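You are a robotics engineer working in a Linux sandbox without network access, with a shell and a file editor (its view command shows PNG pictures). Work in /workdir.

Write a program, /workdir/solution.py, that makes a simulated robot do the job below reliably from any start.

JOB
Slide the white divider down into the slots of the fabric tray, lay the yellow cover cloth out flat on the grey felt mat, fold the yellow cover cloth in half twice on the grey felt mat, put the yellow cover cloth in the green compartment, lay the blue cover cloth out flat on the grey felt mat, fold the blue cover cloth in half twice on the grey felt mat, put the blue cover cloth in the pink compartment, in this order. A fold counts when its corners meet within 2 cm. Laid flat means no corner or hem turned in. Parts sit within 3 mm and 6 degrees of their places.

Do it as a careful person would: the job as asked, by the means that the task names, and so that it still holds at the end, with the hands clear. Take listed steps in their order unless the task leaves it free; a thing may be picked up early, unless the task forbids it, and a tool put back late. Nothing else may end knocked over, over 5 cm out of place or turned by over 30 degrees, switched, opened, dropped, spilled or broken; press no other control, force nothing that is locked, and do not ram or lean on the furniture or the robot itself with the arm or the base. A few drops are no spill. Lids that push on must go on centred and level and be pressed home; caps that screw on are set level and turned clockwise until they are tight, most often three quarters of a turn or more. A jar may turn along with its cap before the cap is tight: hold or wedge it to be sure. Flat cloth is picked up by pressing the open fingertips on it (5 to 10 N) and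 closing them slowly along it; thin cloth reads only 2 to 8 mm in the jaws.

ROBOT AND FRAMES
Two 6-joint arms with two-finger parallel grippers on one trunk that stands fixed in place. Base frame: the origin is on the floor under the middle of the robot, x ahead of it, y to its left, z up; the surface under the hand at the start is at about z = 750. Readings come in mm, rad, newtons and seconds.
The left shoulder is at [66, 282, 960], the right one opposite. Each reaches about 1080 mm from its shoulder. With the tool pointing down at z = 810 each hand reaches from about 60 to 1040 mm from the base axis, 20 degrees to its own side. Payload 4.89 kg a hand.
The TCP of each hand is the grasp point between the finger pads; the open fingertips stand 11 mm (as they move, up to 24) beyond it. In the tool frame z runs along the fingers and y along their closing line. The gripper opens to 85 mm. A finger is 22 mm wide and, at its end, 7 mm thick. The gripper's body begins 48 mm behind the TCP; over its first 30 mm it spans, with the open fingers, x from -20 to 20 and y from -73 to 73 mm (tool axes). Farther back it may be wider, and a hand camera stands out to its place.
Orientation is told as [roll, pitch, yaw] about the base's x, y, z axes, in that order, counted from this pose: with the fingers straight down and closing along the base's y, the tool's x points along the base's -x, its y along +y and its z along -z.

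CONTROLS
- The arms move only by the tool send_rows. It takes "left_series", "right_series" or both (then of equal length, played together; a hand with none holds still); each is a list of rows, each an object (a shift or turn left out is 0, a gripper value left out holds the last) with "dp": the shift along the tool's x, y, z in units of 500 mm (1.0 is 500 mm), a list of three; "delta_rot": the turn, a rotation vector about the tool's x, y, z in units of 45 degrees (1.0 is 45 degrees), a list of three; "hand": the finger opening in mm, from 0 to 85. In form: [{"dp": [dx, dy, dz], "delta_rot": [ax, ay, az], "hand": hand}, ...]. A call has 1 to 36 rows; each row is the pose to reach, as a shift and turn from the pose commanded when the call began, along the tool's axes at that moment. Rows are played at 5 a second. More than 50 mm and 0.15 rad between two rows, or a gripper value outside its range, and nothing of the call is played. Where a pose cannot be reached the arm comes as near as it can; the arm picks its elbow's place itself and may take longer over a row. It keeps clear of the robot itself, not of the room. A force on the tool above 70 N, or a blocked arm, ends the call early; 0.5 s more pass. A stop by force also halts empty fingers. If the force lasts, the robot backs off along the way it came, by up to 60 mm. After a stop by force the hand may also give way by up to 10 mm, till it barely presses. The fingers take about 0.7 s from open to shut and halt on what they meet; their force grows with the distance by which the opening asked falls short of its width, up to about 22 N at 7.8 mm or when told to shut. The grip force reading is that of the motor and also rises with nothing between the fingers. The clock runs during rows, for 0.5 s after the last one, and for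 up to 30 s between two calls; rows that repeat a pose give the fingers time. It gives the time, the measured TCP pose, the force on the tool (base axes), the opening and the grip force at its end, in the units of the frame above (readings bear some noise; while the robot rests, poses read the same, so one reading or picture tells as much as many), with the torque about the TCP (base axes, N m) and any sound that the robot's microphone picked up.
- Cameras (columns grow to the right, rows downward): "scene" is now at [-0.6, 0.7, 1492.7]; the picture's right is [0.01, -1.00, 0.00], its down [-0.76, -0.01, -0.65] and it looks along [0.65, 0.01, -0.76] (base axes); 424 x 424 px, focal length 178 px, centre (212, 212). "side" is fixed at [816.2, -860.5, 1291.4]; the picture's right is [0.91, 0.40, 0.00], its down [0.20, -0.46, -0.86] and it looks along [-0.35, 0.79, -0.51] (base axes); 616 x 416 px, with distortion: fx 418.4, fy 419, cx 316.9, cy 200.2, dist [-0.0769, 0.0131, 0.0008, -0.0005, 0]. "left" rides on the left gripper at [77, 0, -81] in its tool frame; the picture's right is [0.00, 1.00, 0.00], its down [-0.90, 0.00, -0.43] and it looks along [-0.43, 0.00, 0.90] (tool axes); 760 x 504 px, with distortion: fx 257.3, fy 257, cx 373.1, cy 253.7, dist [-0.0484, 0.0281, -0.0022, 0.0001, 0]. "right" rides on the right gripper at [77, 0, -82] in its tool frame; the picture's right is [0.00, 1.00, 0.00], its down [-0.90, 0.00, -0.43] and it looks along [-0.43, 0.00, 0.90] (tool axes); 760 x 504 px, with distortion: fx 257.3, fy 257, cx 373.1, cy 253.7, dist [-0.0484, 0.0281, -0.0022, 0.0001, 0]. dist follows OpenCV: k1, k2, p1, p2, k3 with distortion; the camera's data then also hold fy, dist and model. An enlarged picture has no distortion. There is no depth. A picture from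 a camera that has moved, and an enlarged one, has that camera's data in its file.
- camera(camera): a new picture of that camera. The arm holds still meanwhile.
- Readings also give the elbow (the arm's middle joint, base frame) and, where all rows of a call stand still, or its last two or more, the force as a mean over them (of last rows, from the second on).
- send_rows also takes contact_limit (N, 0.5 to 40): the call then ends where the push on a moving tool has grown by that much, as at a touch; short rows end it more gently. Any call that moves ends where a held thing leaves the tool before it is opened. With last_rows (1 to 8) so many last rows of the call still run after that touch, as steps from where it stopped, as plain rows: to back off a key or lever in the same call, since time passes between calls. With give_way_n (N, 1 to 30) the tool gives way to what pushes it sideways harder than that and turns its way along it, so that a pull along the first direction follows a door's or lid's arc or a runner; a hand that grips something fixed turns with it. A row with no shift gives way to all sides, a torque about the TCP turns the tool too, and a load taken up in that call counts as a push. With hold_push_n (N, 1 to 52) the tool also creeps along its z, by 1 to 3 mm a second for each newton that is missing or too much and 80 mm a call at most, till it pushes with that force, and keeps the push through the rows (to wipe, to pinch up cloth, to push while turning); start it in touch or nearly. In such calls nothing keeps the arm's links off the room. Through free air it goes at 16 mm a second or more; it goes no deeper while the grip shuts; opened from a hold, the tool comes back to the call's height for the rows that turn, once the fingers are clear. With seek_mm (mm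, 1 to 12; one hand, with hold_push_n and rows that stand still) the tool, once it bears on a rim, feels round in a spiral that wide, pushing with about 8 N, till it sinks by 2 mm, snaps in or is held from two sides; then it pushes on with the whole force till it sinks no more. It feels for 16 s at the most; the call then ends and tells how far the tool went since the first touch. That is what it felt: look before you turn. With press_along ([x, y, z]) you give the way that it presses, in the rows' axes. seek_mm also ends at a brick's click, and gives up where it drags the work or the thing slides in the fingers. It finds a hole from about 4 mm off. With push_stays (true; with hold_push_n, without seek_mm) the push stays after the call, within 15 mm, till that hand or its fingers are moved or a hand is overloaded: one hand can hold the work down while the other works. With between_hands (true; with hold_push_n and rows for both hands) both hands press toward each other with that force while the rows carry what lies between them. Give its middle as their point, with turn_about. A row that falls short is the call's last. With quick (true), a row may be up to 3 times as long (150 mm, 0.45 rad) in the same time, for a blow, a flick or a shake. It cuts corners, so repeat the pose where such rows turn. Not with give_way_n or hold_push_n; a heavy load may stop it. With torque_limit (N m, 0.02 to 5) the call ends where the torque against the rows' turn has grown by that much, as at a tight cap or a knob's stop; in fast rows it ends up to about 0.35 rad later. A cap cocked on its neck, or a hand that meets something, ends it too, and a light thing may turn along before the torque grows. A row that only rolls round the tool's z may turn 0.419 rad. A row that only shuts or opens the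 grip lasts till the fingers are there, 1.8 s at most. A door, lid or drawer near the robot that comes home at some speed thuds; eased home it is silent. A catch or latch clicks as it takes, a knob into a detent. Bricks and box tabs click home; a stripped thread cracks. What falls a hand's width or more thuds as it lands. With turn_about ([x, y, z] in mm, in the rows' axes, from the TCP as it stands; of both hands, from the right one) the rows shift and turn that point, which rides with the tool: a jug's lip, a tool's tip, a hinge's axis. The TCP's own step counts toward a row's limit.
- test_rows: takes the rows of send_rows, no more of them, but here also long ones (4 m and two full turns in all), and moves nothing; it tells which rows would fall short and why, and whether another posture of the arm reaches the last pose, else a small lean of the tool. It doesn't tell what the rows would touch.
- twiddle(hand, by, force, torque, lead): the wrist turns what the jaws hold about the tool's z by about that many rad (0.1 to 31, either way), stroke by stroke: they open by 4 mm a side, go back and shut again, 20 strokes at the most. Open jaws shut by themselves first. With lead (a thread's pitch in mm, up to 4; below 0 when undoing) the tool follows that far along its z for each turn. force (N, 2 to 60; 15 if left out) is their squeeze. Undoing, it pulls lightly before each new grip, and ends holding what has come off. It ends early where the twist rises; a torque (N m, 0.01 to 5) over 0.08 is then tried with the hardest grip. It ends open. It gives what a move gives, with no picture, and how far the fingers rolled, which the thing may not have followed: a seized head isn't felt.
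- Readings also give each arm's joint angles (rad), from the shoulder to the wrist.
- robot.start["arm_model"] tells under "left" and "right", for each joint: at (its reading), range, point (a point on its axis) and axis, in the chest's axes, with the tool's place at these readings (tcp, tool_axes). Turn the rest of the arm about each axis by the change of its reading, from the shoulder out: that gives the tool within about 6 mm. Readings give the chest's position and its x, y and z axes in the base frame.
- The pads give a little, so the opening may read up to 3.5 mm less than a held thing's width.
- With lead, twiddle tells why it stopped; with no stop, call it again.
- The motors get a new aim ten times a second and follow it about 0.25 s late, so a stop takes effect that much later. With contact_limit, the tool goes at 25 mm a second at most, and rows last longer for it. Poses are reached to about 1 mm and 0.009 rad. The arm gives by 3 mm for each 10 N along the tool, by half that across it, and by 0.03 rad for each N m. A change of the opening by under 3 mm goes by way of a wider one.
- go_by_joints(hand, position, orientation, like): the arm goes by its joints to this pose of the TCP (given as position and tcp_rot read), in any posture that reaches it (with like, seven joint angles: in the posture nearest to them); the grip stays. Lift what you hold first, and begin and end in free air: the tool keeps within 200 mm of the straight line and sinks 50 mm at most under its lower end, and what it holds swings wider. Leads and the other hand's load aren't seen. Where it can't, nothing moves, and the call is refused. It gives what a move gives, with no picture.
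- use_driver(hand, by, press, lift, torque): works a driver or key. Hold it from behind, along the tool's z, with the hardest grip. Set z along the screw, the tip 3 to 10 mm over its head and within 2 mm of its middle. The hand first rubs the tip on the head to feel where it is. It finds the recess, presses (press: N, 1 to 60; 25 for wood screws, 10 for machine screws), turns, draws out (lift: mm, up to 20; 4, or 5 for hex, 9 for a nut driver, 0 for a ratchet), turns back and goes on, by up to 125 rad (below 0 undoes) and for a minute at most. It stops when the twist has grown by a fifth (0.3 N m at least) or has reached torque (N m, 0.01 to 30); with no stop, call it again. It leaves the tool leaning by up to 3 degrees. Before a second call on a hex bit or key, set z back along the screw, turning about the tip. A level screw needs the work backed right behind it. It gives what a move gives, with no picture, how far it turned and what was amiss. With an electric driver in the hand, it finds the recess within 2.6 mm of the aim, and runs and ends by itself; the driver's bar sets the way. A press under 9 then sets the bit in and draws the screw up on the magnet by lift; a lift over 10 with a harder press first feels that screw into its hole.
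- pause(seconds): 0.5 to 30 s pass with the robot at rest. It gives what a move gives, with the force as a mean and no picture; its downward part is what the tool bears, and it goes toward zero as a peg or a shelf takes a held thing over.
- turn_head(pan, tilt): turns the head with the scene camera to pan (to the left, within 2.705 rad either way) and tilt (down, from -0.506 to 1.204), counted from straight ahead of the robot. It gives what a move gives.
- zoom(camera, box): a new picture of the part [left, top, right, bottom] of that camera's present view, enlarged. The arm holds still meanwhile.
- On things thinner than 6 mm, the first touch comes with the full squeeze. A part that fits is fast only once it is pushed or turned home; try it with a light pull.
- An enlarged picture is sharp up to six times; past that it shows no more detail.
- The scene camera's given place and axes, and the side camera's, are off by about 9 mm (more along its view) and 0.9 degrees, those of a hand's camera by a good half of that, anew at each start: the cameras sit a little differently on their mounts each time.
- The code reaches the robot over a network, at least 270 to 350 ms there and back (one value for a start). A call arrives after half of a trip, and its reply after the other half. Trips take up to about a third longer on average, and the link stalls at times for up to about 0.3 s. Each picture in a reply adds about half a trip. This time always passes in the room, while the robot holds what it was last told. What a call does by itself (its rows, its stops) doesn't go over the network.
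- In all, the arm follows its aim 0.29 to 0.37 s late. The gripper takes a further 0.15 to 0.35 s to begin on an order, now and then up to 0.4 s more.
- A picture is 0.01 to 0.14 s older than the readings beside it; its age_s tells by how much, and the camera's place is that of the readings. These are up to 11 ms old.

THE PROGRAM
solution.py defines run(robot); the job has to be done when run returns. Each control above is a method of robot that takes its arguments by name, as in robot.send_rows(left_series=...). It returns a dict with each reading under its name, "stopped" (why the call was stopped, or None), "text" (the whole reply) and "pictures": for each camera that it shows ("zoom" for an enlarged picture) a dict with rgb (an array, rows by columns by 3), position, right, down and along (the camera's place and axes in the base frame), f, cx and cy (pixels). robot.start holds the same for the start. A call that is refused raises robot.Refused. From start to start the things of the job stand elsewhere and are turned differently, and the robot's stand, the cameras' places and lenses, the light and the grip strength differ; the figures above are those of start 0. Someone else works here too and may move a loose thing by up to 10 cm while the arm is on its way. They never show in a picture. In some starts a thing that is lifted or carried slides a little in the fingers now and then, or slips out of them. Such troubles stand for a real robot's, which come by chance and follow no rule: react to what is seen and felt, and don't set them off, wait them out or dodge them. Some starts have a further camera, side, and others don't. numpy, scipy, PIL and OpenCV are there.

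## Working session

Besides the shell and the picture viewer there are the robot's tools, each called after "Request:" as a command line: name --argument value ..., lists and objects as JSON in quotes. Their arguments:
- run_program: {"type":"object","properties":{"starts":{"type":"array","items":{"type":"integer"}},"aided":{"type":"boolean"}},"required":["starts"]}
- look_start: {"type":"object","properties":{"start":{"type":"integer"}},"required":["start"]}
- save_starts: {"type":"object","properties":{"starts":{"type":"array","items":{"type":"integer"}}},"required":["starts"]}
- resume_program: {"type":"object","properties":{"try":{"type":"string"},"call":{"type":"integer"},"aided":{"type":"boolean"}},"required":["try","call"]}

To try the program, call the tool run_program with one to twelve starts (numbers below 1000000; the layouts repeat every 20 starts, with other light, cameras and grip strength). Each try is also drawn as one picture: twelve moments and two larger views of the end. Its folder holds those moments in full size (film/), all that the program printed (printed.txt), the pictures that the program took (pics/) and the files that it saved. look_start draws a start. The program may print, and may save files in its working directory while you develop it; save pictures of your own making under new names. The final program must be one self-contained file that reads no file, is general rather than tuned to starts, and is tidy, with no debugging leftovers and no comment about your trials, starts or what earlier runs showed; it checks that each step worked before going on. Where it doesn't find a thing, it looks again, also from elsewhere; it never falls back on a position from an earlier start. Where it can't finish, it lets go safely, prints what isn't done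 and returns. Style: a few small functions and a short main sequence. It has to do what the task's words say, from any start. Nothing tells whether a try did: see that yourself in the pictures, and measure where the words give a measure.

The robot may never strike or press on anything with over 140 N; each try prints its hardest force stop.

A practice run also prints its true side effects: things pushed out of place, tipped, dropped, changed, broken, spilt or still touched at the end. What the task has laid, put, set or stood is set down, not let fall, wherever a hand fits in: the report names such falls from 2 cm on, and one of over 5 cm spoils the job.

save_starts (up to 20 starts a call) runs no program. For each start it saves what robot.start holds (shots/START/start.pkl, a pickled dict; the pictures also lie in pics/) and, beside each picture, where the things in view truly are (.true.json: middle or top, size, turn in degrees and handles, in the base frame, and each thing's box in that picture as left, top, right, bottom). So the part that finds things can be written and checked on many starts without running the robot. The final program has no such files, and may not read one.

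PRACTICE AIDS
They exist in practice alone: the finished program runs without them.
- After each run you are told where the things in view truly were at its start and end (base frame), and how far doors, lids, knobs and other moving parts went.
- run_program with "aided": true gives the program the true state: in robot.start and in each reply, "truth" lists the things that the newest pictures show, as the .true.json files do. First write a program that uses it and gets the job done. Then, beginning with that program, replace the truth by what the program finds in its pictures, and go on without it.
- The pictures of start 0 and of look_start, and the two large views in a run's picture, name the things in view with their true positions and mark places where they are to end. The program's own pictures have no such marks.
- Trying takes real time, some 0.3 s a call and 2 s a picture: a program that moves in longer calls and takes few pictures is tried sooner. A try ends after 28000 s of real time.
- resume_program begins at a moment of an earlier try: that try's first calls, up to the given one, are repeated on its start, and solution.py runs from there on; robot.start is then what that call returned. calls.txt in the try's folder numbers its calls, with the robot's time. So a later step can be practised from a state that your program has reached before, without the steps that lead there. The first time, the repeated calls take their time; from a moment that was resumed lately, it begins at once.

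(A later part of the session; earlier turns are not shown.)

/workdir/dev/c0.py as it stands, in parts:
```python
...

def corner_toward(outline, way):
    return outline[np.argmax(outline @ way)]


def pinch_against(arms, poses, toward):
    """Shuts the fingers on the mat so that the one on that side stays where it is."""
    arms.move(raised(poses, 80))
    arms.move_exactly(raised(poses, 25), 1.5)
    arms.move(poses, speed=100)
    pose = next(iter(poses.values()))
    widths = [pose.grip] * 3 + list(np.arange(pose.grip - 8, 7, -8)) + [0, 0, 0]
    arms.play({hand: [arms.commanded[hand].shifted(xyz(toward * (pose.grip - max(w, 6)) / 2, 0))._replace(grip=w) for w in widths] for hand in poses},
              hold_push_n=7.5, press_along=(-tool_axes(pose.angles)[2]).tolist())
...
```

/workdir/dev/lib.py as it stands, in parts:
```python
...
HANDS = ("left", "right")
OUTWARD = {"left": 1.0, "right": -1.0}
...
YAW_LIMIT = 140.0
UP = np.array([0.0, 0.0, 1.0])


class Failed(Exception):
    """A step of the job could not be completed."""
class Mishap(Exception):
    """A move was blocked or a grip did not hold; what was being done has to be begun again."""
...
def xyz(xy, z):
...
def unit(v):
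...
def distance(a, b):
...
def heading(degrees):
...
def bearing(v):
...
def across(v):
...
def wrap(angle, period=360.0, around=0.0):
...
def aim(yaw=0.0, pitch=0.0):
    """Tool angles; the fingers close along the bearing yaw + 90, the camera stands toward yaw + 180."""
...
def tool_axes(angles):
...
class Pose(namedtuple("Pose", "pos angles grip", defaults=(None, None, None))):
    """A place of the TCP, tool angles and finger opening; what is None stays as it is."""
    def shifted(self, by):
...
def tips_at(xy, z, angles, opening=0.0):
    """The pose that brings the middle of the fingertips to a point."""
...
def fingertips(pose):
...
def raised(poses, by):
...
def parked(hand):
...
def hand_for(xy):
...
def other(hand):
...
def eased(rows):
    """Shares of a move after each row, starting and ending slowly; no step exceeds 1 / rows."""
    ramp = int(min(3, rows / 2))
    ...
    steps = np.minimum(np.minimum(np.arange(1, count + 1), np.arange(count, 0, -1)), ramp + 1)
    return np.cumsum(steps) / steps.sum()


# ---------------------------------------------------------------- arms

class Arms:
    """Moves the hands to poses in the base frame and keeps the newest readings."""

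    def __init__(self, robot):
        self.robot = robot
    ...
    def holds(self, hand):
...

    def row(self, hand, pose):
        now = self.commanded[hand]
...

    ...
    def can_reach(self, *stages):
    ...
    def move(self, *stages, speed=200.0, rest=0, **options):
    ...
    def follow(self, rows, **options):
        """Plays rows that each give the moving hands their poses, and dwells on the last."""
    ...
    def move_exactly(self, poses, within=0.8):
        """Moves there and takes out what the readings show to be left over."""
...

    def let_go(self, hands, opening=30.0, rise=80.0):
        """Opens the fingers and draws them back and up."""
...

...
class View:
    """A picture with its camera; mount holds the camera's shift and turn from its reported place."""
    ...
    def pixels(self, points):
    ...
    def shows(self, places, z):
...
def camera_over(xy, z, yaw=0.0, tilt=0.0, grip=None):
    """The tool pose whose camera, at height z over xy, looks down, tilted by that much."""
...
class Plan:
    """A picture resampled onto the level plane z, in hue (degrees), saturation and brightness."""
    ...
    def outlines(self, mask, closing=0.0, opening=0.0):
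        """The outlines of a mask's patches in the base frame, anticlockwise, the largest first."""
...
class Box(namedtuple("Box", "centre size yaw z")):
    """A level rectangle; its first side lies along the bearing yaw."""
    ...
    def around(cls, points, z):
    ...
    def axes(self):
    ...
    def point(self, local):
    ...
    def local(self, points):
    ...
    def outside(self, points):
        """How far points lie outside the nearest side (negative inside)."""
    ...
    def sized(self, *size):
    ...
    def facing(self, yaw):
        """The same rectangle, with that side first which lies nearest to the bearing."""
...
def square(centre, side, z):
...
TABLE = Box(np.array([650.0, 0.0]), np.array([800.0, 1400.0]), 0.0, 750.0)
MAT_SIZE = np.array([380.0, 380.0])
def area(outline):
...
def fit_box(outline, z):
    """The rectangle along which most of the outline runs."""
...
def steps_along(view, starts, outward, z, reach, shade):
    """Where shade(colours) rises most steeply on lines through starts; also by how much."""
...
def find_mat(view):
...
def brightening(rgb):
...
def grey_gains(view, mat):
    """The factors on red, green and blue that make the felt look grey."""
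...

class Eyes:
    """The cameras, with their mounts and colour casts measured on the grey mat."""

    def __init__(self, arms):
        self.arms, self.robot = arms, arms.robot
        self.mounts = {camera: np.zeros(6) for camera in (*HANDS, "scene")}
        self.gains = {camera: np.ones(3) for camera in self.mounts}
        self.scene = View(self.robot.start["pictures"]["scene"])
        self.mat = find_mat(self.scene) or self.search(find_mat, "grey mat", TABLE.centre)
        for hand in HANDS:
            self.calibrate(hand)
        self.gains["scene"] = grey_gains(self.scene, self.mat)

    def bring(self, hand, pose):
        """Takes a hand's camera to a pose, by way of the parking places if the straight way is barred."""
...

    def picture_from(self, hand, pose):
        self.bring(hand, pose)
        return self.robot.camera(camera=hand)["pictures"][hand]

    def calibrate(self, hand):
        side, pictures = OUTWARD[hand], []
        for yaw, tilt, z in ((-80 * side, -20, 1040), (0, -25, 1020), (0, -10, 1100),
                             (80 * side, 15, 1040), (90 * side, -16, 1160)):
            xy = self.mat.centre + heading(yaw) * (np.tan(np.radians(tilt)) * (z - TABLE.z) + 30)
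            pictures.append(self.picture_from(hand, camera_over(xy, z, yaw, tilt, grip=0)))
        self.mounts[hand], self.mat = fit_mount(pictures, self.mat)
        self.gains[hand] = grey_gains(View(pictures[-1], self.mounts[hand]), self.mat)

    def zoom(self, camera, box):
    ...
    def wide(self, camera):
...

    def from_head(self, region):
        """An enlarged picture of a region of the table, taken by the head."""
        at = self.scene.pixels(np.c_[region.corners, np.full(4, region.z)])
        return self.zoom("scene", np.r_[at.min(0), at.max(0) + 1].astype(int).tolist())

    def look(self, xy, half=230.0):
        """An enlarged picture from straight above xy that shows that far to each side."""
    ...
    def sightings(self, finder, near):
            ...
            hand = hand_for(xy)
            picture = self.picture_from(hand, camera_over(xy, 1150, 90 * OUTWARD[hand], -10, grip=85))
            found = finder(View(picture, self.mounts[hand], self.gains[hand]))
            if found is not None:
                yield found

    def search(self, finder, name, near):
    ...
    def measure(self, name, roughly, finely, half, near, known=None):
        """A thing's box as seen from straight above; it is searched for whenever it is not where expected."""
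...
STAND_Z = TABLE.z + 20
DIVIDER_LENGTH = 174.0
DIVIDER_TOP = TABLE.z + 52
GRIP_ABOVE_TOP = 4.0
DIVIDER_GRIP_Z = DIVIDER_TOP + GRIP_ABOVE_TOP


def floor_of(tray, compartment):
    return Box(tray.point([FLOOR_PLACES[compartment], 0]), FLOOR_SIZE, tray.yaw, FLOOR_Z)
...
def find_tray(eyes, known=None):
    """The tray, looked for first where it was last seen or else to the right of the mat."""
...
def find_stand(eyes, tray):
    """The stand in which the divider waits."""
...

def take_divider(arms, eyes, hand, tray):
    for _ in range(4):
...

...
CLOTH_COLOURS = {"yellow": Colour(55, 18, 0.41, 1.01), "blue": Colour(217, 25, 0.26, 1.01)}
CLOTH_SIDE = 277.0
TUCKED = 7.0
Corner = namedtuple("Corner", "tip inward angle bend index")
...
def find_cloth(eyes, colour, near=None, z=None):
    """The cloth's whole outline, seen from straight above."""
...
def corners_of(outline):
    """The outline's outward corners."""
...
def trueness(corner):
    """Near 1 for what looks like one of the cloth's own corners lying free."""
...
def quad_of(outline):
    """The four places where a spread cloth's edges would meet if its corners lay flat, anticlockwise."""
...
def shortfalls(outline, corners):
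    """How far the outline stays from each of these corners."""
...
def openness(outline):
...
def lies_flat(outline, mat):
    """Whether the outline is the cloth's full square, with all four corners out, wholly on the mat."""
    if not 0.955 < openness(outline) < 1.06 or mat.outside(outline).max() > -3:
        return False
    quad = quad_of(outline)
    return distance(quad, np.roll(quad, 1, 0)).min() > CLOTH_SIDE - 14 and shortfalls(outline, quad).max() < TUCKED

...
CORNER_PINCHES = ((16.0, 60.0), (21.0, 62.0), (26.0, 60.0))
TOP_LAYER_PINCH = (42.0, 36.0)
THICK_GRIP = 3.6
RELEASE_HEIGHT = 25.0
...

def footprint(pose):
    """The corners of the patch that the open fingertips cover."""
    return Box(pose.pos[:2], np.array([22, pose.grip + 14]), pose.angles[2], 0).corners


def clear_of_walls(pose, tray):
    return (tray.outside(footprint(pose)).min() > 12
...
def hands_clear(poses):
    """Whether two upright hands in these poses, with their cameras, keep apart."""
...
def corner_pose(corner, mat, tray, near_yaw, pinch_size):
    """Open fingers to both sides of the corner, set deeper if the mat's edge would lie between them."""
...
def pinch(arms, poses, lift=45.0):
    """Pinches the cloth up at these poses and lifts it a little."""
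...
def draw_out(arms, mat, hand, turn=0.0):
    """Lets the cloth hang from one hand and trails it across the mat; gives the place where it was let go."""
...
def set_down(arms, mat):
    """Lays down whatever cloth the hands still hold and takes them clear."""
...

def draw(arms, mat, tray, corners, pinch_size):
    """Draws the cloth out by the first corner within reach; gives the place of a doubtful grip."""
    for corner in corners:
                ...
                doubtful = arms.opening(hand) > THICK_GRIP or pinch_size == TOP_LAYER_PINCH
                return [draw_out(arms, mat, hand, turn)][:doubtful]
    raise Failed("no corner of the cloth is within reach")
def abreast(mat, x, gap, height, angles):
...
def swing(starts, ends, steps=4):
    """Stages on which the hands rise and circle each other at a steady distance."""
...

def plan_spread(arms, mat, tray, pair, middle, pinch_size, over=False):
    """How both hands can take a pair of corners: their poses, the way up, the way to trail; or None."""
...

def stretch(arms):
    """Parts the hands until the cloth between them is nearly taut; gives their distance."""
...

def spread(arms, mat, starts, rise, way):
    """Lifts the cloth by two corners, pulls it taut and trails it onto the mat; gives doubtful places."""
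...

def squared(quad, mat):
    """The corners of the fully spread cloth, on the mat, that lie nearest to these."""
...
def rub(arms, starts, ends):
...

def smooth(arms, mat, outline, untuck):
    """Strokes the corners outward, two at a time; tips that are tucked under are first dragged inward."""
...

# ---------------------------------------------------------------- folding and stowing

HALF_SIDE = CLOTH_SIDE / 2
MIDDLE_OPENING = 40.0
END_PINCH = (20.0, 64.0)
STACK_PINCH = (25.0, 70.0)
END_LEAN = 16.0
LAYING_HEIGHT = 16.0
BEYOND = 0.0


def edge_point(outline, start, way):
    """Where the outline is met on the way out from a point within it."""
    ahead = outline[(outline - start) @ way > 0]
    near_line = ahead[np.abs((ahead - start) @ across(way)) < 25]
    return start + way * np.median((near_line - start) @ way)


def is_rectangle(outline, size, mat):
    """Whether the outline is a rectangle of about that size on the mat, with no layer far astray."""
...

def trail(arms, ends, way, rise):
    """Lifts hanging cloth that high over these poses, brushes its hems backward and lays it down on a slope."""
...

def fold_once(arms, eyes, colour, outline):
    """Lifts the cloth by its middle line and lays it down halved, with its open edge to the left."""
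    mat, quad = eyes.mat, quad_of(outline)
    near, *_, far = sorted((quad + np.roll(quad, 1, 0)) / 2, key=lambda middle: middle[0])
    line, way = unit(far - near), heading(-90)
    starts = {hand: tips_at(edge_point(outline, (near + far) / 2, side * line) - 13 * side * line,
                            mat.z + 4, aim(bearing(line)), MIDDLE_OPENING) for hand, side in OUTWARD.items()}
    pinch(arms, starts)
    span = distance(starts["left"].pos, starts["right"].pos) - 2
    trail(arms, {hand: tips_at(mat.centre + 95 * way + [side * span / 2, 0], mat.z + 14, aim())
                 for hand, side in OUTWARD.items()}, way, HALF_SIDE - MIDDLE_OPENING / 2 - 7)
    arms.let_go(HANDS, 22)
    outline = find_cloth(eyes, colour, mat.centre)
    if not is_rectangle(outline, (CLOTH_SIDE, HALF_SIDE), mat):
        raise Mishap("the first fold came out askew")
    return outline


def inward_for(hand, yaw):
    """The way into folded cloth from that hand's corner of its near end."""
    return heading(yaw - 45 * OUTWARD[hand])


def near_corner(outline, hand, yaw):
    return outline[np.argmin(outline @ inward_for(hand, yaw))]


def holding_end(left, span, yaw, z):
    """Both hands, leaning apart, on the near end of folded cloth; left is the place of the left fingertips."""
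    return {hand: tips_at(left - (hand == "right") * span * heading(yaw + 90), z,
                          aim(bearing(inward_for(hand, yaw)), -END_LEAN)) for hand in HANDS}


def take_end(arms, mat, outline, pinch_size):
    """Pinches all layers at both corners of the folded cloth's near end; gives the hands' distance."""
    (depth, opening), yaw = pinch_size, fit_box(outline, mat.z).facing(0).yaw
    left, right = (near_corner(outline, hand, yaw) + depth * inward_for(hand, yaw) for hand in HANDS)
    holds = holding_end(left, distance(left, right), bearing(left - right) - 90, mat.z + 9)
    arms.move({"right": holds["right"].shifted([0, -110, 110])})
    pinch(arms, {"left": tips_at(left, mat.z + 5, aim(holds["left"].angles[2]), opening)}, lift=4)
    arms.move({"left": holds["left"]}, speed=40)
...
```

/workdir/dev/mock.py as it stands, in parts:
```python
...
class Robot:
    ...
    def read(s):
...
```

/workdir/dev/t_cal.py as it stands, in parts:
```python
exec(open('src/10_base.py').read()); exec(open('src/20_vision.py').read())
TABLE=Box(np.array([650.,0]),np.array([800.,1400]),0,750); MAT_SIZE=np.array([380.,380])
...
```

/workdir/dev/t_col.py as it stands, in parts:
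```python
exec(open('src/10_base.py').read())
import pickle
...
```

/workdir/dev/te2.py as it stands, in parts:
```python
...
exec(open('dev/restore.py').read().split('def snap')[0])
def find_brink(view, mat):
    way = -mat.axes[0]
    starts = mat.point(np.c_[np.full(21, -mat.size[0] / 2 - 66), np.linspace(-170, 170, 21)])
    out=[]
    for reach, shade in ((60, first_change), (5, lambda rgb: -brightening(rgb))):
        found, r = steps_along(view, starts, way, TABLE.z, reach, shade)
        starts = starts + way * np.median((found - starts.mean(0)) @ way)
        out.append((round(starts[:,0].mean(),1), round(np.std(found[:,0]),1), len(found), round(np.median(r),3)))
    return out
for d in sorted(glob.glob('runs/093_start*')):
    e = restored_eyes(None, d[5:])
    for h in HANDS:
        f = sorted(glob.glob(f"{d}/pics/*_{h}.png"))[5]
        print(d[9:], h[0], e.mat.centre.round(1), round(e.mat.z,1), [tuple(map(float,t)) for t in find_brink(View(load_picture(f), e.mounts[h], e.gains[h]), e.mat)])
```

View /workdir/dev/m.png

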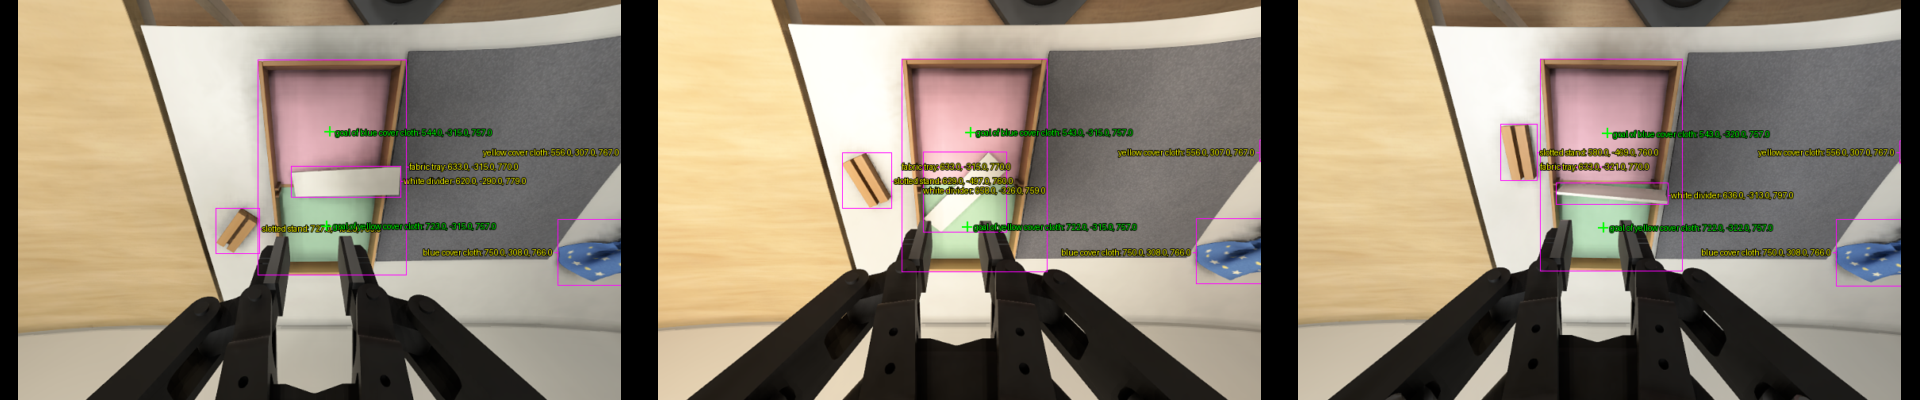

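```bash
cd /workdir; mkdir -p old/ctx_b && cp src/*.py dev/hooks.py old/ctx_b/
python3 - <<'EOF'
import re
def sub(path, old, new):
    s = open(path).read(); assert s.count(old) == 1, (path, old[:60], s.count(old)); open(path, 'w').write(s.replace(old, new))

B, V = 'src/10_base.py', 'src/20_vision.py'
sub(B, '''    return np.cumsum(steps) / steps.sum()

''', '''    return np.cumsum(steps) / steps.sum()


def through(knots, rows):
    """The values for each row of an eased move that passes through the knots."""
    return np.transpose([np.interp(eased(rows), np.linspace(0, 1, len(knots)), column)
                         for column in np.transpose(knots)])

''')
sub(B, '''UP = np.array([0.0, 0.0, 1.0])
''', '''UP = np.array([0.0, 0.0, 1.0])
TIME_LIMIT = 1800.0
''')
sub(B, '''    def row(self, hand, pose):''', '''    def in_time(self):
        return self.readings["time"] < TIME_LIMIT

    def row(self, hand, pose):''')
sub(B, '''    def let_go(self, hands''', '''    def lower(self, hand, by, force=5.0):
        """Lowers a hand until it, or what it holds, touches something; tells if it did."""
        return self.move({hand: Pose(self.commanded[hand].pos - by * UP)}, speed=25, contact_limit=force)

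    def let_go(self, hands''')
sub(V, '''class Eyes:
    """The cameras, with their mounts and colour casts measured on the grey mat."""

    def __init__(self, arms):
        self.arms, self.robot = arms, arms.robot
        self.mounts = {camera: np.zeros(6) for camera in (*HANDS, "scene")}
        self.gains = {camera: np.ones(3) for camera in self.mounts}
        self.scene = View(self.robot.start["pictures"]["scene"])
        self.mat = find_mat(self.scene) or self.search(find_mat, "grey mat", TABLE.centre)
        for hand in HANDS:
            self.calibrate(hand)
        self.gains["scene"] = grey_gains(self.scene, self.mat)
''', '''def find_brink(view, mat):
    """The x of the table's near edge, the first change in the picture on the way from the mat to the robot."""
    starts = mat.point(np.c_[np.full(21, -mat.size[0] / 2 - 66), np.linspace(-170, 170, 21)])
    points, _ = steps_along(view, starts, -mat.axes[0], TABLE.z, 60, first_change)
    if len(points) < 5:
        raise Failed("the table's edge was not found")
    return np.median(points[:, 0])


class Eyes:
    """The hands' cameras, with their mounts and colour casts measured on the grey mat."""

    def __init__(self, arms):
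        self.arms, self.robot = arms, arms.robot
        self.mounts = {hand: np.zeros(6) for hand in HANDS}
        self.gains = {hand: np.ones(3) for hand in HANDS}
        self.mat = (find_mat(View(self.robot.start["pictures"]["scene"]))
                    or self.search(find_mat, "grey mat", TABLE.centre))
        self.brink = np.mean([find_brink(self.calibrate(hand), self.mat) for hand in HANDS])
''')
sub(V, '''    def calibrate(self, hand):
''', '''    def calibrate(self, hand):
        """Measures that hand's camera and the mat from five sides; gives the last view, from above."""
''')
sub(V, '''        self.gains[hand] = grey_gains(View(pictures[-1], self.mounts[hand]), self.mat)
''', '''        view = View(pictures[-1], self.mounts[hand])
        self.gains[hand] = grey_gains(view, self.mat)
        return view
''')
sub(V, '''    def from_head(self, region):
        """An enlarged picture of a region of the table, taken by the head."""
        at = self.scene.pixels(np.c_[region.corners, np.full(4, region.z)])
        return self.zoom("scene", np.r_[at.min(0), at.max(0) + 1].astype(int).tolist())

''', '')
sub(V, '''            picture = self.picture_from(hand, camera_over(xy, 1150, 90 * OUTWARD[hand], -10, grip=85))
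            found = finder(View(picture, self.mounts[hand], self.gains[hand]))
''', '''            self.bring(hand, camera_over(xy, 1150, 90 * OUTWARD[hand], -10, grip=85))
            found = finder(self.wide(hand))
''')
sub(V, '''    def picture_from(self, hand, pose):
        self.bring(hand, pose)
        return self.robot.camera(camera=hand)["pictures"][hand]

''', '')
sub(V, '''            pictures.append(self.picture_from(hand, camera_over(xy, z, yaw, tilt, grip=0)))
''', '''            self.bring(hand, camera_over(xy, z, yaw, tilt, grip=0))
            pictures.append(self.robot.camera(camera=hand)["pictures"][hand])
''')

# ------------------------------------------------ divider
D = 'src/30_divider.py'
s = open(D).read()
head = s[:s.index('def take_divider')]
head = head.replace('''DIVIDER_LENGTH = 174.0
''', '''DIVIDER_LENGTH = 174.0
DIVIDER_HEIGHT = 46.0
''').replace('''DIVIDER_GRIP_Z = DIVIDER_TOP + GRIP_ABOVE_TOP
''', '''DIVIDER_GRIP_Z = DIVIDER_TOP + GRIP_ABOVE_TOP
CARRYING_Z = DIVIDER_GRIP_Z + 50
STRADDLE = 66.0
''')
open(D, 'w').write(head + '''def divider_in(view, region, step):
    """The white patch of the divider's length that stands out over the widest range of brightness."""
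    plan = Plan(view, region._replace(z=TABLE.z + 15), step)
    white = cv2.GaussianBlur(plan.rgb.min(2), (0, 0), 0.8)
    boxes = [box for level in np.arange(90, 260, 3) for outline in plan.outlines(white > level)[:8]
             if -20 < (box := Box.around(outline, plan.box.z)).size[0] - DIVIDER_LENGTH < 45
             and box.size[1] < 1.35 * DIVIDER_HEIGHT and area(outline) > 0.5 * np.prod(box.size)]
    alike = max(([b for b in boxes if distance(a.centre, b.centre) < 12] for a in boxes), key=len, default=[])
    return alike[len(alike) // 2] if len(alike) > 1 else None


def find_divider(eyes, near):
    """The divider wherever it has fallen or been laid, looked for first near that place."""
    return eyes.measure("divider", lambda view: divider_in(view, TABLE.sized(480, 1100), 2.0),
                        lambda view, near: divider_in(view, square(near, 420, 0), 1.0), 190, near, square(near, 0, 0))


def footprint(pose):
    """The corners of the patch that the open fingertips cover."""
    return Box(pose.pos[:2], np.array([22, pose.grip + 14]), pose.angles[2], 0).corners


def take_from_stand(arms, eyes, hand, tray):
    for _ in range(4):
        stand = find_stand(eyes, tray)
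        grasp = Pose(xyz(stand.centre, DIVIDER_GRIP_Z), aim(wrap(stand.yaw, 180)), 40)
        arms.move_exactly({hand: grasp.shifted(35 * UP)})
        if not arms.lower(hand, 35):
            arms.move({hand: Pose(grip=0)}, rest=3)
            if arms.holds(hand):
                arms.move({hand: Pose(xyz(stand.centre, CARRYING_Z))}, speed=80)
                return
        arms.let_go([hand], 40)
    raise Mishap("the divider could not be taken from its stand")


def straddle(arms, hand, divider, along):
    """Feels down on both sides of the divider, that far from its middle, shuts the fingers and lifts."""
    above = tips_at(divider.point([along, 0]), TABLE.z + 80, aim(divider.yaw), STRADDLE)
    arms.move({hand: above.shifted(70 * UP), other(hand): parked(other(hand))})
    arms.move_exactly({hand: above}, 1.5)
    arms.lower(hand, 85)
    arms.move({hand: Pose(arms.commanded[hand].pos + 4 * UP)}, speed=30)
    arms.move({hand: Pose(grip=0)}, rest=4)
    arms.move({hand: Pose(above.pos + 10 * UP)}, speed=60)
    if arms.opening(hand) < 2:
        raise Mishap("the divider was missed")


def put_on_mat(arms, mat, hand):
    """Carries the held divider to the middle of the mat and lowers it until it bears on it."""
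    arms.move({hand: Pose(xyz(mat.centre, CARRYING_Z), aim())}, speed=150)
    arms.lower(hand, 85, force=9)


def hand_over(arms, hand, divider):
    """The other hand takes the flat divider by its edges and turns it half way up; this one takes its faces."""
    along, helper = 0.38 * DIVIDER_LENGTH, other(hand)
    straddle(arms, helper, divider, along)
    middle = xyz(divider.centre, TABLE.z + 150)
    edges = tips_at(middle[:2] + [along, 0], middle[2], np.array([-45 * OUTWARD[helper], 0, 0]), DIVIDER_HEIGHT)
    angles = np.array([-45 * OUTWARD[hand], 0, 0])
    way = tool_axes(angles)[:, 2]
    faces = Pose(middle - (DIVIDER_HEIGHT / 2 + GRIP_ABOVE_TOP) * way, angles, 36)
    arms.move({helper: edges.shifted(2 * tool_axes(edges.angles)[:, 2])._replace(grip=0), hand: faces.shifted(-70 * way)})
    arms.move({hand: faces}, speed=50, rest=1)
    arms.move({hand: Pose(grip=0)}, rest=4)
    arms.let_go([helper], STRADDLE)
    arms.move({helper: parked(helper)})


def take_fallen(arms, eyes, hand, tray, near):
    """Picks the divider up where it stands or lies, so that it ends upright in the hand."""
    for _ in range(4):
        divider = find_divider(eyes, near)
        if eyes.mat.outside(divider.corners).max() < 0 and divider.size[1] > 38 and abs(divider.yaw) < 45:
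            return hand_over(arms, hand, divider)
        for along in (0, 15, -15, 30, -30, 50, -50, 70, -70):
            gaps = tray.outside(footprint(Pose(divider.point([along, 0]), aim(divider.yaw), STRADDLE)))
            if gaps.min() > 3 or gaps.max() < -12:
                break
        else:
            raise Failed("the divider lies too close to a wall of the tray to be gripped")
        straddle(arms, hand, divider, along)
        if arms.holds(hand) and along == 0:
            return
        put_on_mat(arms, eyes.mat, hand)
        arms.let_go([hand], STRADDLE if arms.opening(hand) > 20 else 30)
        near = eyes.mat.centre
    raise Mishap("the divider could not be set upright")


def reseat(arms, mat, hand):
    """Stands the held divider on the mat and grips it anew, level and at the usual depth."""
    put_on_mat(arms, mat, hand)
    arms.move({hand: Pose(grip=11)}, rest=3)
    arms.move({hand: Pose(xyz(mat.centre, mat.z + 1 + DIVIDER_HEIGHT + GRIP_ABOVE_TOP))}, speed=30, rest=1)
    arms.move({hand: Pose(grip=0)}, rest=3)
    arms.move({hand: Pose(xyz(mat.centre, CARRYING_Z))}, speed=80)


def held_offset(arms, eyes, hand, slot):
    """How far the held divider's middle is from the fingers, seen by its end against the dark mat."""
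    end_way = -heading(slot.angles[2])
    spot = eyes.mat.point(np.clip(eyes.mat.local(slot.pos[:2]), -MAT_SIZE / 2 + 30, MAT_SIZE / 2 - 30))
    arms.move({hand: Pose(xyz(spot - end_way * DIVIDER_LENGTH / 2, CARRYING_Z), slot.angles)}, speed=150, rest=2)
    view, tcp = eyes.zoom(hand, [223, 0, 523, 200]), arms.pose(hand).pos
    starts, z = tcp[:2] + end_way * DIVIDER_LENGTH / 2 + np.outer([-1, 0, 1], across(end_way)), tcp[2] - GRIP_ABOVE_TOP
    reach = max((reach for reach in range(4, 17) if view.shows(starts + reach * end_way, z)), default=3)
    ends, drops = steps_along(view, starts, end_way, z, reach, lambda rgb: -brightening(rgb))
    if not arms.holds(hand) or not len(ends) or np.median(drops) < 0.008:
        raise Mishap("the divider's end is not in sight")
    return end_way * np.median((ends - starts.mean(0)) @ end_way)


def slide_in(arms, hand, slot, aside):
    """Lowers the divider at the slot, then that far to either side, until it goes all the way down."""
    for shift in (0 * aside, aside, -aside):
        arms.move_exactly({hand: slot.shifted(xyz(shift, 42))})
        arms.move({hand: slot.shifted(xyz(shift, -4))}, speed=20, contact_limit=5)
        if arms.pose(hand).pos[2] < slot.pos[2] + 6:
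            return True
        arms.move({hand: Pose(xyz(arms.commanded[hand].pos, CARRYING_Z))}, speed=50)
    return False


def insert(arms, eyes, hand, slot, level):
    """Slides the held divider in and lets go; it is gripped anew whenever it may not be level."""
    for turn in (0, 0, 90):
        if not level:
            reseat(arms, eyes.mat, hand)
        aimed = slot.shifted(-xyz(held_offset(arms, eyes, hand, slot), 0))
        if slide_in(arms, hand, aimed, 2.2 * heading(slot.angles[2] + turn)):
            return arms.let_go([hand])
        level = False
    raise Mishap("the divider did not go down into the slots")


def divider_is_home(arms, hand, slot):
    """Feels for the divider's top edge with the shut fingertips."""
    top = tips_at(slot.pos[:2], DIVIDER_TOP, slot.angles)
    arms.move({hand: top.shifted(35 * UP)}, rest=2)
    arms.move({hand: top.shifted(10 * UP)}, speed=60)
    touched = arms.move({hand: top.shifted(-6 * UP)}, speed=12, contact_limit=5)
    height = arms.pose(hand).pos[2] - top.pos[2]
    arms.move({hand: top.shifted(70 * UP)})
    return touched and abs(height) < 3


def slot_of(tray, mat):
    """The pose of the hand that holds the divider at home in the tray."""
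    return Pose(xyz(tray.centre, DIVIDER_GRIP_Z), aim(wrap(tray.yaw + 90, 180, bearing(tray.centre - mat.centre))))


def fit_divider(arms, eyes):
    """Slides the divider into its slots, picking it up again if it slips or jams; gives the tray."""
    tray, lost_at = find_tray(eyes), None
    hand = hand_for(tray.centre)
    for _ in range(6):
        try:
            if lost_at is None:
                take_from_stand(arms, eyes, hand, tray)
            else:
                take_fallen(arms, eyes, hand, tray, lost_at)
            insert(arms, eyes, hand, slot_of(tray, eyes.mat), level=lost_at is None)
            tray = find_tray(eyes, tray)
            if divider_is_home(arms, hand, slot_of(tray, eyes.mat)):
                return tray
            lost_at = tray.centre
        except Mishap:
            holding = [side for side in HANDS if 2 < arms.opening(side) and arms.readings[side + "_grasp_force"] > 5]
            for side in holding[:1]:
                put_on_mat(arms, eyes.mat, side)
            lost_at = arms.pose((holding + [hand])[0]).pos[:2]
            arms.let_go(HANDS, STRADDLE)
            if holding:
                tray = find_tray(eyes, tray)
    raise Failed("the divider did not go down into the slots")
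''')

# ------------------------------------------------ cloth
C = 'src/40_cloth.py'
sub(C, '''def footprint(pose):
    """The corners of the patch that the open fingertips cover."""
    return Box(pose.pos[:2], np.array([22, pose.grip + 14]), pose.angles[2], 0).corners


''', '')
sub(C, '''    if not 0.955 < openness(outline) < 1.06''', '''    if not 0.97 < openness(outline) < 1.06''')
sub(C, '''CLOTH_SIDE - 14 and shortfalls''', '''CLOTH_SIDE - 7 and shortfalls''')
s = open(C).read()
a, b = s.index('def plan_spread'), s.index('def stretch')
s = s[:a] + '''def plan_spread(arms, eyes, tray, left, right, pinch_size):
    """How the hands can take these corners: their poses and their way up to before the table; or None."""
    turn = wrap(90 - bearing(left.tip - right.tip))
    starts = {hand: corner_pose(corner, eyes.mat, tray, -turn / 2, pinch_size)
              for hand, corner in zip(HANDS, (left, right))}
    tops = abreast(eyes.mat, eyes.brink - BEFORE_TABLE, 0, CLOTH_SIDE + 20, {hand: aim() for hand in HANDS})
    rise = swing(starts, tops, 2 if abs(turn) < 25 else 4)
    if (abs(turn) < 105 and hands_clear(starts) and all(clear_of_walls(pose, tray) for pose in starts.values())
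            and arms.can_reach(raised(starts, 80), starts, *rise)):
        return starts, rise
    return None


''' + s[b:]
a, b = s.index('def spread(arms'), s.index('def squared')
s = s[:a] + '''def spread(arms, eyes, starts, rise):
    """Hangs the cloth by two corners before the table and draws it over the table's edge onto the mat."""
    pinch(arms, starts)
    thick = {hand: arms.opening(hand) > THICK_GRIP for hand in HANDS}
    arms.move(*rise, rest=3)
    gap, angles = stretch(arms) - 6, {hand: pose.angles for hand, pose in rise[-1].items()}
    places = np.linspace(eyes.brink - BEFORE_TABLE, eyes.mat.centre[0] + CLOTH_SIDE / 2 - 10, 4)
    knots = np.c_[places, [110, 100, 72, RELEASE_HEIGHT]]
    arms.move(abreast(eyes.mat, places[0], gap, knots[0, 1], angles))
    arms.follow([abreast(eyes.mat, x, gap, height, angles) for x, height in through(knots, np.ptp(places) / 20)])
    grips = [Grip(arms.commanded[hand].pos[:2], thick[hand] or not 230 < gap < 290) for hand in HANDS]
    arms.let_go(HANDS)
    return grips


def edge_odds(outline, a, b):
    """The log odds that the outline from corner a on to corner b is one of the cloth's own edges."""
    span, length = distance(a.tip, b.tip), (b.index - a.index) % len(outline)
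    if not 150 < span < 1.1 * CLOTH_SIDE or length > len(outline) / 2:
        return -np.inf
    aside = np.roll(outline, -a.index, 0)[12:length - 12] @ across(unit(b.tip - a.tip))
    run = np.linspace(-1, 1, len(aside))
    roughness = np.std(aside - np.polyval(np.polyfit(run, aside, 2), run))
    return (2.8 * np.exp(-((length - CLOTH_SIDE) / 45) ** 2) + 2.0 * np.exp(-roughness / 1.5)
            - 0.5 * max(span - CLOTH_SIDE - 3, 0) + np.sort([trueness(a), trueness(b)]) @ [0.8, 2.0] - 5)


def pairs_to_take(outline, corners, grips, chance):
    """Pairs of corners for the left and the right hand, the most promising first.

    The table's edge opens what is tucked under, so a tuck that has come over it unopened is turned over.
    """
    quad = quad_of(outline) if openness(outline) > 0.84 else None
    turn_over = quad is not None and quad[shortfalls(outline, quad).argmax(), 0] < quad[:, 0].mean()
    ranked = []
    for a, b in itertools.permutations(corners, 2):
        again = [grip.doubtful for grip in grips if distance([a.tip, b.tip], grip.place).min() < 50]
        odds = edge_odds(outline, a, b) - 0.5 * sum(again) - 1.5 * (len(again) > 1) + 0.4 * chance.random()
        ranked += [(odds, b, a), (odds + (0.8 if turn_over else -0.3), a, b)]
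    return [pair for odds, *pair in sorted(ranked, key=lambda entry: -entry[0]) if odds > -4]


def unfold(arms, eyes, tray, outline, grips, chance, pinch_size, afresh):
    """Spreads the cloth by two corners if it can, else draws it out by one; gives where it was let go."""
    corners, middle = corners_of(outline), outline.mean(0)
    if not afresh and eyes.mat.outside(middle) < 0 and openness(outline) > 0.3:
        for pair in pairs_to_take(outline, corners, grips, chance):
            plan = plan_spread(arms, eyes, tray, *pair, pinch_size)
            if plan:
                return spread(arms, eyes, *plan)
    corners.sort(key=lambda corner: 0.7 * any(grip.doubtful and distance(corner.tip, grip.place) < 50 for grip in grips)
                 - trueness(corner) - 0.1 * chance.random())
    anywhere = [Corner(middle - pinch_size[0] * heading(yaw), heading(yaw), 180, 0, 0) for yaw in (0, 90)]
    return draw(arms, eyes.mat, tray, corners + anywhere, pinch_size)


''' + s[b:]
a = s.index('def smooth(arms')
s = s[:a] + '''def smooth(arms, mat, outline):
    """Presses the corners down, two at a time, and strokes them outward."""
    quad = quad_of(outline)
    tips, goals = outline[distance(quad[:, None], outline).argmin(1)], squared(quad, mat)
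    ways = [unit(quad.mean(0) - corner) for corner in quad]
    for pair in np.argsort(quad[:, 0]).reshape(2, 2):
        starts, ends = ({hand: tips_at(places[i] + 11 * ways[i], mat.z + 4, aim(wrap(bearing(ways[i]), 180)))
                         for hand, i in zip(HANDS, pair[np.argsort(-quad[pair, 1])])} for places in (tips, goals))
        arms.move(raised(starts, 50))
        arms.move(starts, speed=70)
        rub(arms, starts, ends)
        arms.move(raised(arms.commanded, 55))


def worth_smoothing(outline, mat, done):
    """Whether strokes may flatten the cloth after so many rounds of them; they do not open tucked tips."""
    if openness(outline) < (0.9 if done else 0.84) or mat.outside(outline).max() > 8 or done > 3:
        return False
    quad = quad_of(outline)
    settled = quad if done else quad[np.argsort(quad[:, 0])[:2]]
    return shortfalls(outline, settled).max() < 2 * TUCKED - 1


def lay_flat(arms, eyes, tray, colour, near, folded):
    """Works on the cloth until it is seen to lie flat on the mat; gives its outline."""
    mat, chance = eyes.mat, np.random.default_rng(int(arms.readings["time"]))
    grips, history, smoothed, misses = [], [], 0, 0
    while arms.in_time():
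        outline = find_cloth(eyes, colour, near)
        share, near = openness(outline), outline.mean(0)
        if lies_flat(outline, mat):
            return outline
        try:
            if worth_smoothing(outline, mat, smoothed):
                smoothed += 1
                smooth(arms, mat, outline)
                continue
            history.append(share)
            afresh = share < 0.8 and len(history) > 3 and max(history[-3:]) < max(history[:-3]) + 0.08
            top_only = share < 0.6 and (folded or afresh and chance.random() < 0.5)
            history, smoothed = [] if afresh else history, 0
            grips = unfold(arms, eyes, tray, outline, grips, chance,
                           TOP_LAYER_PINCH if top_only else CORNER_PINCHES[misses % 3], afresh or top_only)
            near, folded, misses = mat.centre, False, max(misses - 1, 0)
        except Mishap:
            set_down(arms, mat)
            misses += 1
    raise Failed(f"the time ran out before the {colour} cloth was put away")
'''
open(C, 'w').write(s)
sub(C, '''def draw(arms, mat, tray, corners, pinch_size):
    """Draws the cloth out by the first corner within reach; gives the place of a doubtful grip."""''', '''BEFORE_TABLE = 50.0
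Grip = namedtuple("Grip", "place doubtful")


def draw(arms, mat, tray, corners, pinch_size):
    """Draws the cloth out by the first corner within reach."""''')
sub(C, '''[draw_out(arms, mat, hand, turn)][:doubtful]''', '''[Grip(draw_out(arms, mat, hand, turn), doubtful)]''')

# ------------------------------------------------ folding
F = 'src/50_fold.py'
s = open(F).read()
keep = s[s.index('def edge_point'):s.index('def is_rectangle')]
trail = s[s.index('def trail'):s.index('def fold_once')]
open(F, 'w').write('''

# ---------------------------------------------------------------- folding

HALF_SIDE = CLOTH_SIDE / 2
MIDDLE_PINCH = (13.0, 40.0)
OVERHANG = 16.0
CLAMP_INSET = 13.0
CLAMP_OPENING = 50.0
CLAMP_TILTS = (46.0, -50.0)
SPLAY = 11.0
# The lower fingertip's way under the overhang: ahead of the table's edge, above its top, the tool's tilt.
UNDER_OVERHANG = ((-29, 16, 38), (-25, -24, 40), (-6, -22, 42), (-6, -8, 45), (-4, 2, 46), (2, 6, 46))


''' + keep + '''def corner_toward(outline, way):
    return outline[np.argmax(outline @ way)]


def is_rectangle(outline, size, mat):
    """Whether the outline is a rectangle of about that size, with no layer far astray and its middle on the mat."""
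    excess = np.sort(Box.around(outline, mat.z).size) - np.sort(size)
    return (excess.min() > -12 and excess.max() < 13 and mat.outside(outline.mean(0)) < -HALF_SIDE / 2
            and shortfalls(outline, fit_box(outline, mat.z).corners).max() < 13)


''' + trail + '''def fold_once(arms, eyes, colour, outline):
    """Lifts the cloth by its middle line and lays it down halved, its near end just over the table's edge."""
    mat, quad, (depth, opening) = eyes.mat, quad_of(outline), MIDDLE_PINCH
    near, *_, far = sorted((quad + np.roll(quad, 1, 0)) / 2, key=lambda middle: middle[0])
    line = unit(far - near)
    starts = {hand: tips_at(edge_point(outline, (near + far) / 2, side * line) - depth * side * line,
                            mat.z + 4, aim(bearing(line)), opening) for hand, side in OUTWARD.items()}
    pinch(arms, starts)
    span = distance(starts["left"].pos, starts["right"].pos) - 2
    middle = np.array([eyes.brink - OVERHANG + depth + span / 2, mat.centre[1] - 75])
    trail(arms, {hand: tips_at(middle + [side * span / 2, 0], mat.z + 14, aim()) for hand, side in OUTWARD.items()},
          heading(-90), HALF_SIDE - opening / 2 - 7)
    arms.let_go(HANDS, 22)
    outline = find_cloth(eyes, colour, middle + [0, HALF_SIDE / 2])
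    if not is_rectangle(outline, (CLOTH_SIDE, HALF_SIDE), mat):
        raise Mishap("the first fold came out askew")
    return outline


def clamping(hand, yaw, tilt):
    """Tool angles for holding an edge flat: fingers closing along the bearing yaw, tilted toward it."""
    side = OUTWARD[hand]
    return Rotation.from_euler("ZXY", [yaw - 90 * side, side * tilt, -SPLAY], degrees=True).as_euler("xyz", degrees=True)


def lower_jaw_at(xy, z, angles, opening):
    """The pose that brings the tip of the lower finger's pad to a point."""
    closing = tool_axes(angles)[:, 1]
    return tips_at(xy, z, angles, opening).shifted(closing * np.sign(closing[2]) * opening / 2)


def clamp(arms, places, yaw):
    """Brings a finger of each hand under the cloth at these places on the table's edge and shuts the other on it."""
    def jaws(ahead, height, tilt, opening=CLAMP_OPENING):
        return {hand: lower_jaw_at(places[hand] + [ahead, 0], TABLE.z + height, clamping(hand, yaw, tilt), opening)
                for hand in HANDS}

    over = {hand: pose.shifted([0, 30 * OUTWARD[hand], 0]) for hand, pose in jaws(17, 120, 15).items()}
    stages = [jaws(*knot) for knot in UNDER_OVERHANG]
    arms.move(over, *stages[:2])
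    arms.move(stages[2], speed=60)
    arms.move(*stages[3:], speed=40)
    openings = [CLAMP_OPENING, CLAMP_OPENING, 38, 26, 14, 0, 0, 0]
    ahead, height, tilt = UNDER_OVERHANG[-1]
    arms.follow([{hand: pose._replace(grip=ordered) for hand, pose in jaws(ahead, height + 1, tilt, opening).items()}
                 for opening, ordered in zip(openings, openings[1:])])
    if not all(map(arms.holds, HANDS)):
        raise Mishap("the end of the cloth was not caught")


def unclamp(arms, way):
    """Lifts the upper fingers off the cloth, draws the lower ones out that way and takes the hands up."""
    held = {hand: (fingertips(pose._replace(grip=0)), pose.angles) for hand, pose in arms.commanded.items()}

    def jaws(out, up, opening=40.0):
        return {hand: lower_jaw_at(tip[:2] + out * way, tip[2] + up, angles, opening)
                for hand, (tip, angles) in held.items()}

    arms.follow([jaws(0, 2, opening) for opening in (12, 24, 36, 40, 40, 40)])
    arms.move(jaws(28, 3), speed=50)
    arms.move(jaws(42, 40), {hand: Pose(pose.pos + [0, 40 * OUTWARD[hand], 130], aim(-90 * OUTWARD[hand]))
                             for hand, pose in jaws(28, 3).items()})


def corner_below(eyes, colour, near, way):
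    """The corner of the cloth that lies on the mat near that place, as the left hand's camera sees it."""
    plan = Plan(eyes.wide("left"), square(near, 160, eyes.mat.z + 3))
    for outline in plan.outlines(plan.mask(CLOTH_COLOURS[colour]), closing=5, opening=3)[:1]:
        if distance(corner_toward(outline, way), near) < 25:
            return corner_toward(outline, way)
    return near


def fold_again(arms, eyes, colour, outline):
    """Clamps the overhanging end of the halved cloth and turns it over onto the far end."""
    mat, box = eyes.mat, fit_box(outline, eyes.mat.z).facing(0)
    ahead, aside = box.axes
    ends = {"left": corner_toward(outline, aside - ahead), "right": box.point(-box.size / 2)}
    if not all(abs(eyes.brink - end[0] - OVERHANG) < 10 for end in ends.values()):
        raise Mishap("the halved cloth does not lie over the table's edge")
    clamp(arms, {hand: np.array([eyes.brink, ends[hand][1] - side * CLAMP_INSET]) for hand, side in OUTWARD.items()},
          box.yaw)
    grips = {hand: fingertips(arms.commanded[hand]._replace(grip=0))[:2] for hand in HANDS}
    corner = corner_toward(outline, ahead + aside)
    to_grip = (ends["left"] - grips["left"]) @ ahead * ahead - CLAMP_INSET * aside

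    def turned(share, shift, height):
        return {hand: tips_at(grips[hand] + share * shift, mat.z + height + 2 * (hand == "right"),
                              clamping(hand, box.yaw, np.interp(share, [0, 1], CLAMP_TILTS))) for hand in HANDS}

    short = ((corner + to_grip - grips["left"]) @ ahead - 35) * ahead
    arms.follow([turned(share, short, np.interp(share, [0, 0.4, 0.65, 1], [8, 80, 80, 36]))
                 for share in (*eased(16), 1, 1)])
    corner = corner_below(eyes, colour, corner, ahead + aside)
    arms.move(turned(1, corner + to_grip - grips["left"], 12), speed=50, rest=2)
    unclamp(arms, ahead)
    outline = find_cloth(eyes, colour, corner - HALF_SIDE / 2 * (ahead + aside))
    if not is_rectangle(outline, (HALF_SIDE, HALF_SIDE), mat):
        raise Mishap("the second fold came out askew")
    return outline


# ---------------------------------------------------------------- stowing

STACK_DEPTHS = {"left": 19.0, "right": 15.0}
STACK_OPENING = 56.0
# The fingertips' ways as run, height and the tool's tilt: up off the mat, and in from a compartment's far wall.
OFF_MAT = ((0, 8, 0), (20, 54, 13), (54, 88, 25), (105, 130, 38))
INTO_COMPARTMENT = ((-8, 130, 36), (35, 110, 30), (72, 84, 24), (100, 56, 18), (120, 14, 8))


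def cornerwise(hand, yaw, tilt=0.0, splay=SPLAY):
    """Tool angles for that hand's near corner of a folded cloth; the hands lean apart by splay."""
    side = OUTWARD[hand]
    lean = Rotation.from_euler("ZYX", [yaw, -tilt, -side * splay], degrees=True)
    return (lean * Rotation.from_euler("z", -45 * side, degrees=True)).as_euler("xyz", degrees=True)


def take_corners(arms, box):
    """Pinches the folded cloth at both near corners, one hand leaning away while the other does; gives the places."""
    places = {hand: box.point(box.size / 2 * [-1, side]) + STACK_DEPTHS[hand] * heading(box.yaw - 45 * side)
              for hand, side in OUTWARD.items()}
    left, right = (tips_at(places[hand], box.z + 5, cornerwise(hand, box.yaw, splay=0), STACK_OPENING) for hand in HANDS)
    arms.move({"left": left.shifted([0, 110, 115])})
    pinch(arms, {"right": right}, lift=2)
    arms.move({"right": tips_at(places["right"], box.z + 8, cornerwise("right", box.yaw, splay=2 * SPLAY))}, speed=40)
    pinch(arms, {"left": left}, lift=2)
    arms.move({hand: tips_at(places[hand], box.z + 8, cornerwise(hand, box.yaw)) for hand in HANDS}, speed=40)
    if not all(map(arms.holds, HANDS)):
        raise Mishap("a pinch did not take")
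    return places["left"], places["right"]


def stowed_outline(eyes, colour, floor):
    """The outline of the cloth in a compartment, without the walls that its colour tints; or None."""
    plan = Plan(eyes.look(floor.centre, 150), floor.sized(*floor.size + 60)._replace(z=floor.z + 8))
    mask = plan.mask(CLOTH_COLOURS[colour])
    if mask.any():
        mask &= plan.val > 0.72 * np.median(plan.val[mask])
    return next(iter(plan.outlines(mask, closing=5, opening=9)), None)


def is_stowed(eyes, colour, floor):
    """Whether the cloth lies within the compartment and is still a folded square."""
    outline = stowed_outline(eyes, colour, floor)
    return (outline is not None and floor.outside(outline).max() < 6 and area(outline) > 0.8 * HALF_SIDE ** 2
            and Box.around(outline, floor.z).size[0] < HALF_SIDE + 18)


def stow(arms, eyes, colour, outline, floor):
    """Carries the folded cloth by its folded edge and draws it in over the compartment's far wall."""
    box, floor = fit_box(outline, eyes.mat.z).facing(0), floor.facing(0)
    left, right = take_corners(arms, box)
    half = box.axes @ (left - right) / 2

    def holding(frame, xy, height, tilt):
        return {hand: tips_at(xy + side * half @ frame.axes, frame.z + height, cornerwise(hand, frame.yaw, tilt))
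                for hand, side in OUTWARD.items()}

    off = [holding(box, (left + right) / 2 + run * box.axes[0], *rest) for run, *rest in through(OFF_MAT, 10)]
    into = [holding(floor, floor.point([floor.size[0] / 2 - run, 0]), *rest)
            for run, *rest in (INTO_COMPARTMENT[0], *through(INTO_COMPARTMENT, 16))]
    arms.follow(off)
    arms.move(raised(off[-1], 60), raised(into[0], 60), speed=140, rest=2)
    arms.move(into[0], speed=70)
    arms.follow(into)
    arms.let_go(HANDS, 28)
    if not is_stowed(eyes, colour, floor):
        raise Mishap("the cloth does not lie folded in its compartment")


def retried(step, arms, eyes, colour, outline, *more):
    """Does a step on the folded cloth, again after a mishap as long as the cloth has kept its shape."""
    size = np.round(Box.around(outline, 0).size / HALF_SIDE) * HALF_SIDE
    for _ in range(3):
        try:
            return step(arms, eyes, colour, outline, *more)
        except Mishap:
            set_down(arms, eyes.mat)
            outline = find_cloth(eyes, colour, outline.mean(0))
            if not is_rectangle(outline, size, eyes.mat):
                break
    raise Mishap("the cloth has to be laid out again")


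def put_away(arms, eyes, tray, colour, compartment):
    """Flattens, folds and stows one cloth, beginning again wherever a step has not worked; gives the tray."""
    for attempt in itertools.count():
        outline = lay_flat(arms, eyes, tray, colour, eyes.mat.centre if attempt else None, folded=attempt > 0)
        try:
            outline = fold_once(arms, eyes, colour, outline)
            outline = retried(fold_again, arms, eyes, colour, outline)
            tray = find_tray(eyes, tray)
            retried(stow, arms, eyes, colour, outline, floor_of(tray, compartment))
            return tray
        except Mishap:
            set_down(arms, eyes.mat)
''')
EOF
cat src/*.py > dev/lib.py; python3 -m py_compile dev/lib.py && wc -l dev/lib.py; grep -c "grip was lost" runs/*/log.txt | grep -v ":0" | head -30
```

```text
1413 dev/lib.py
runs/093_start28/log.txt:1
runs/093_start30/log.txt:1
```

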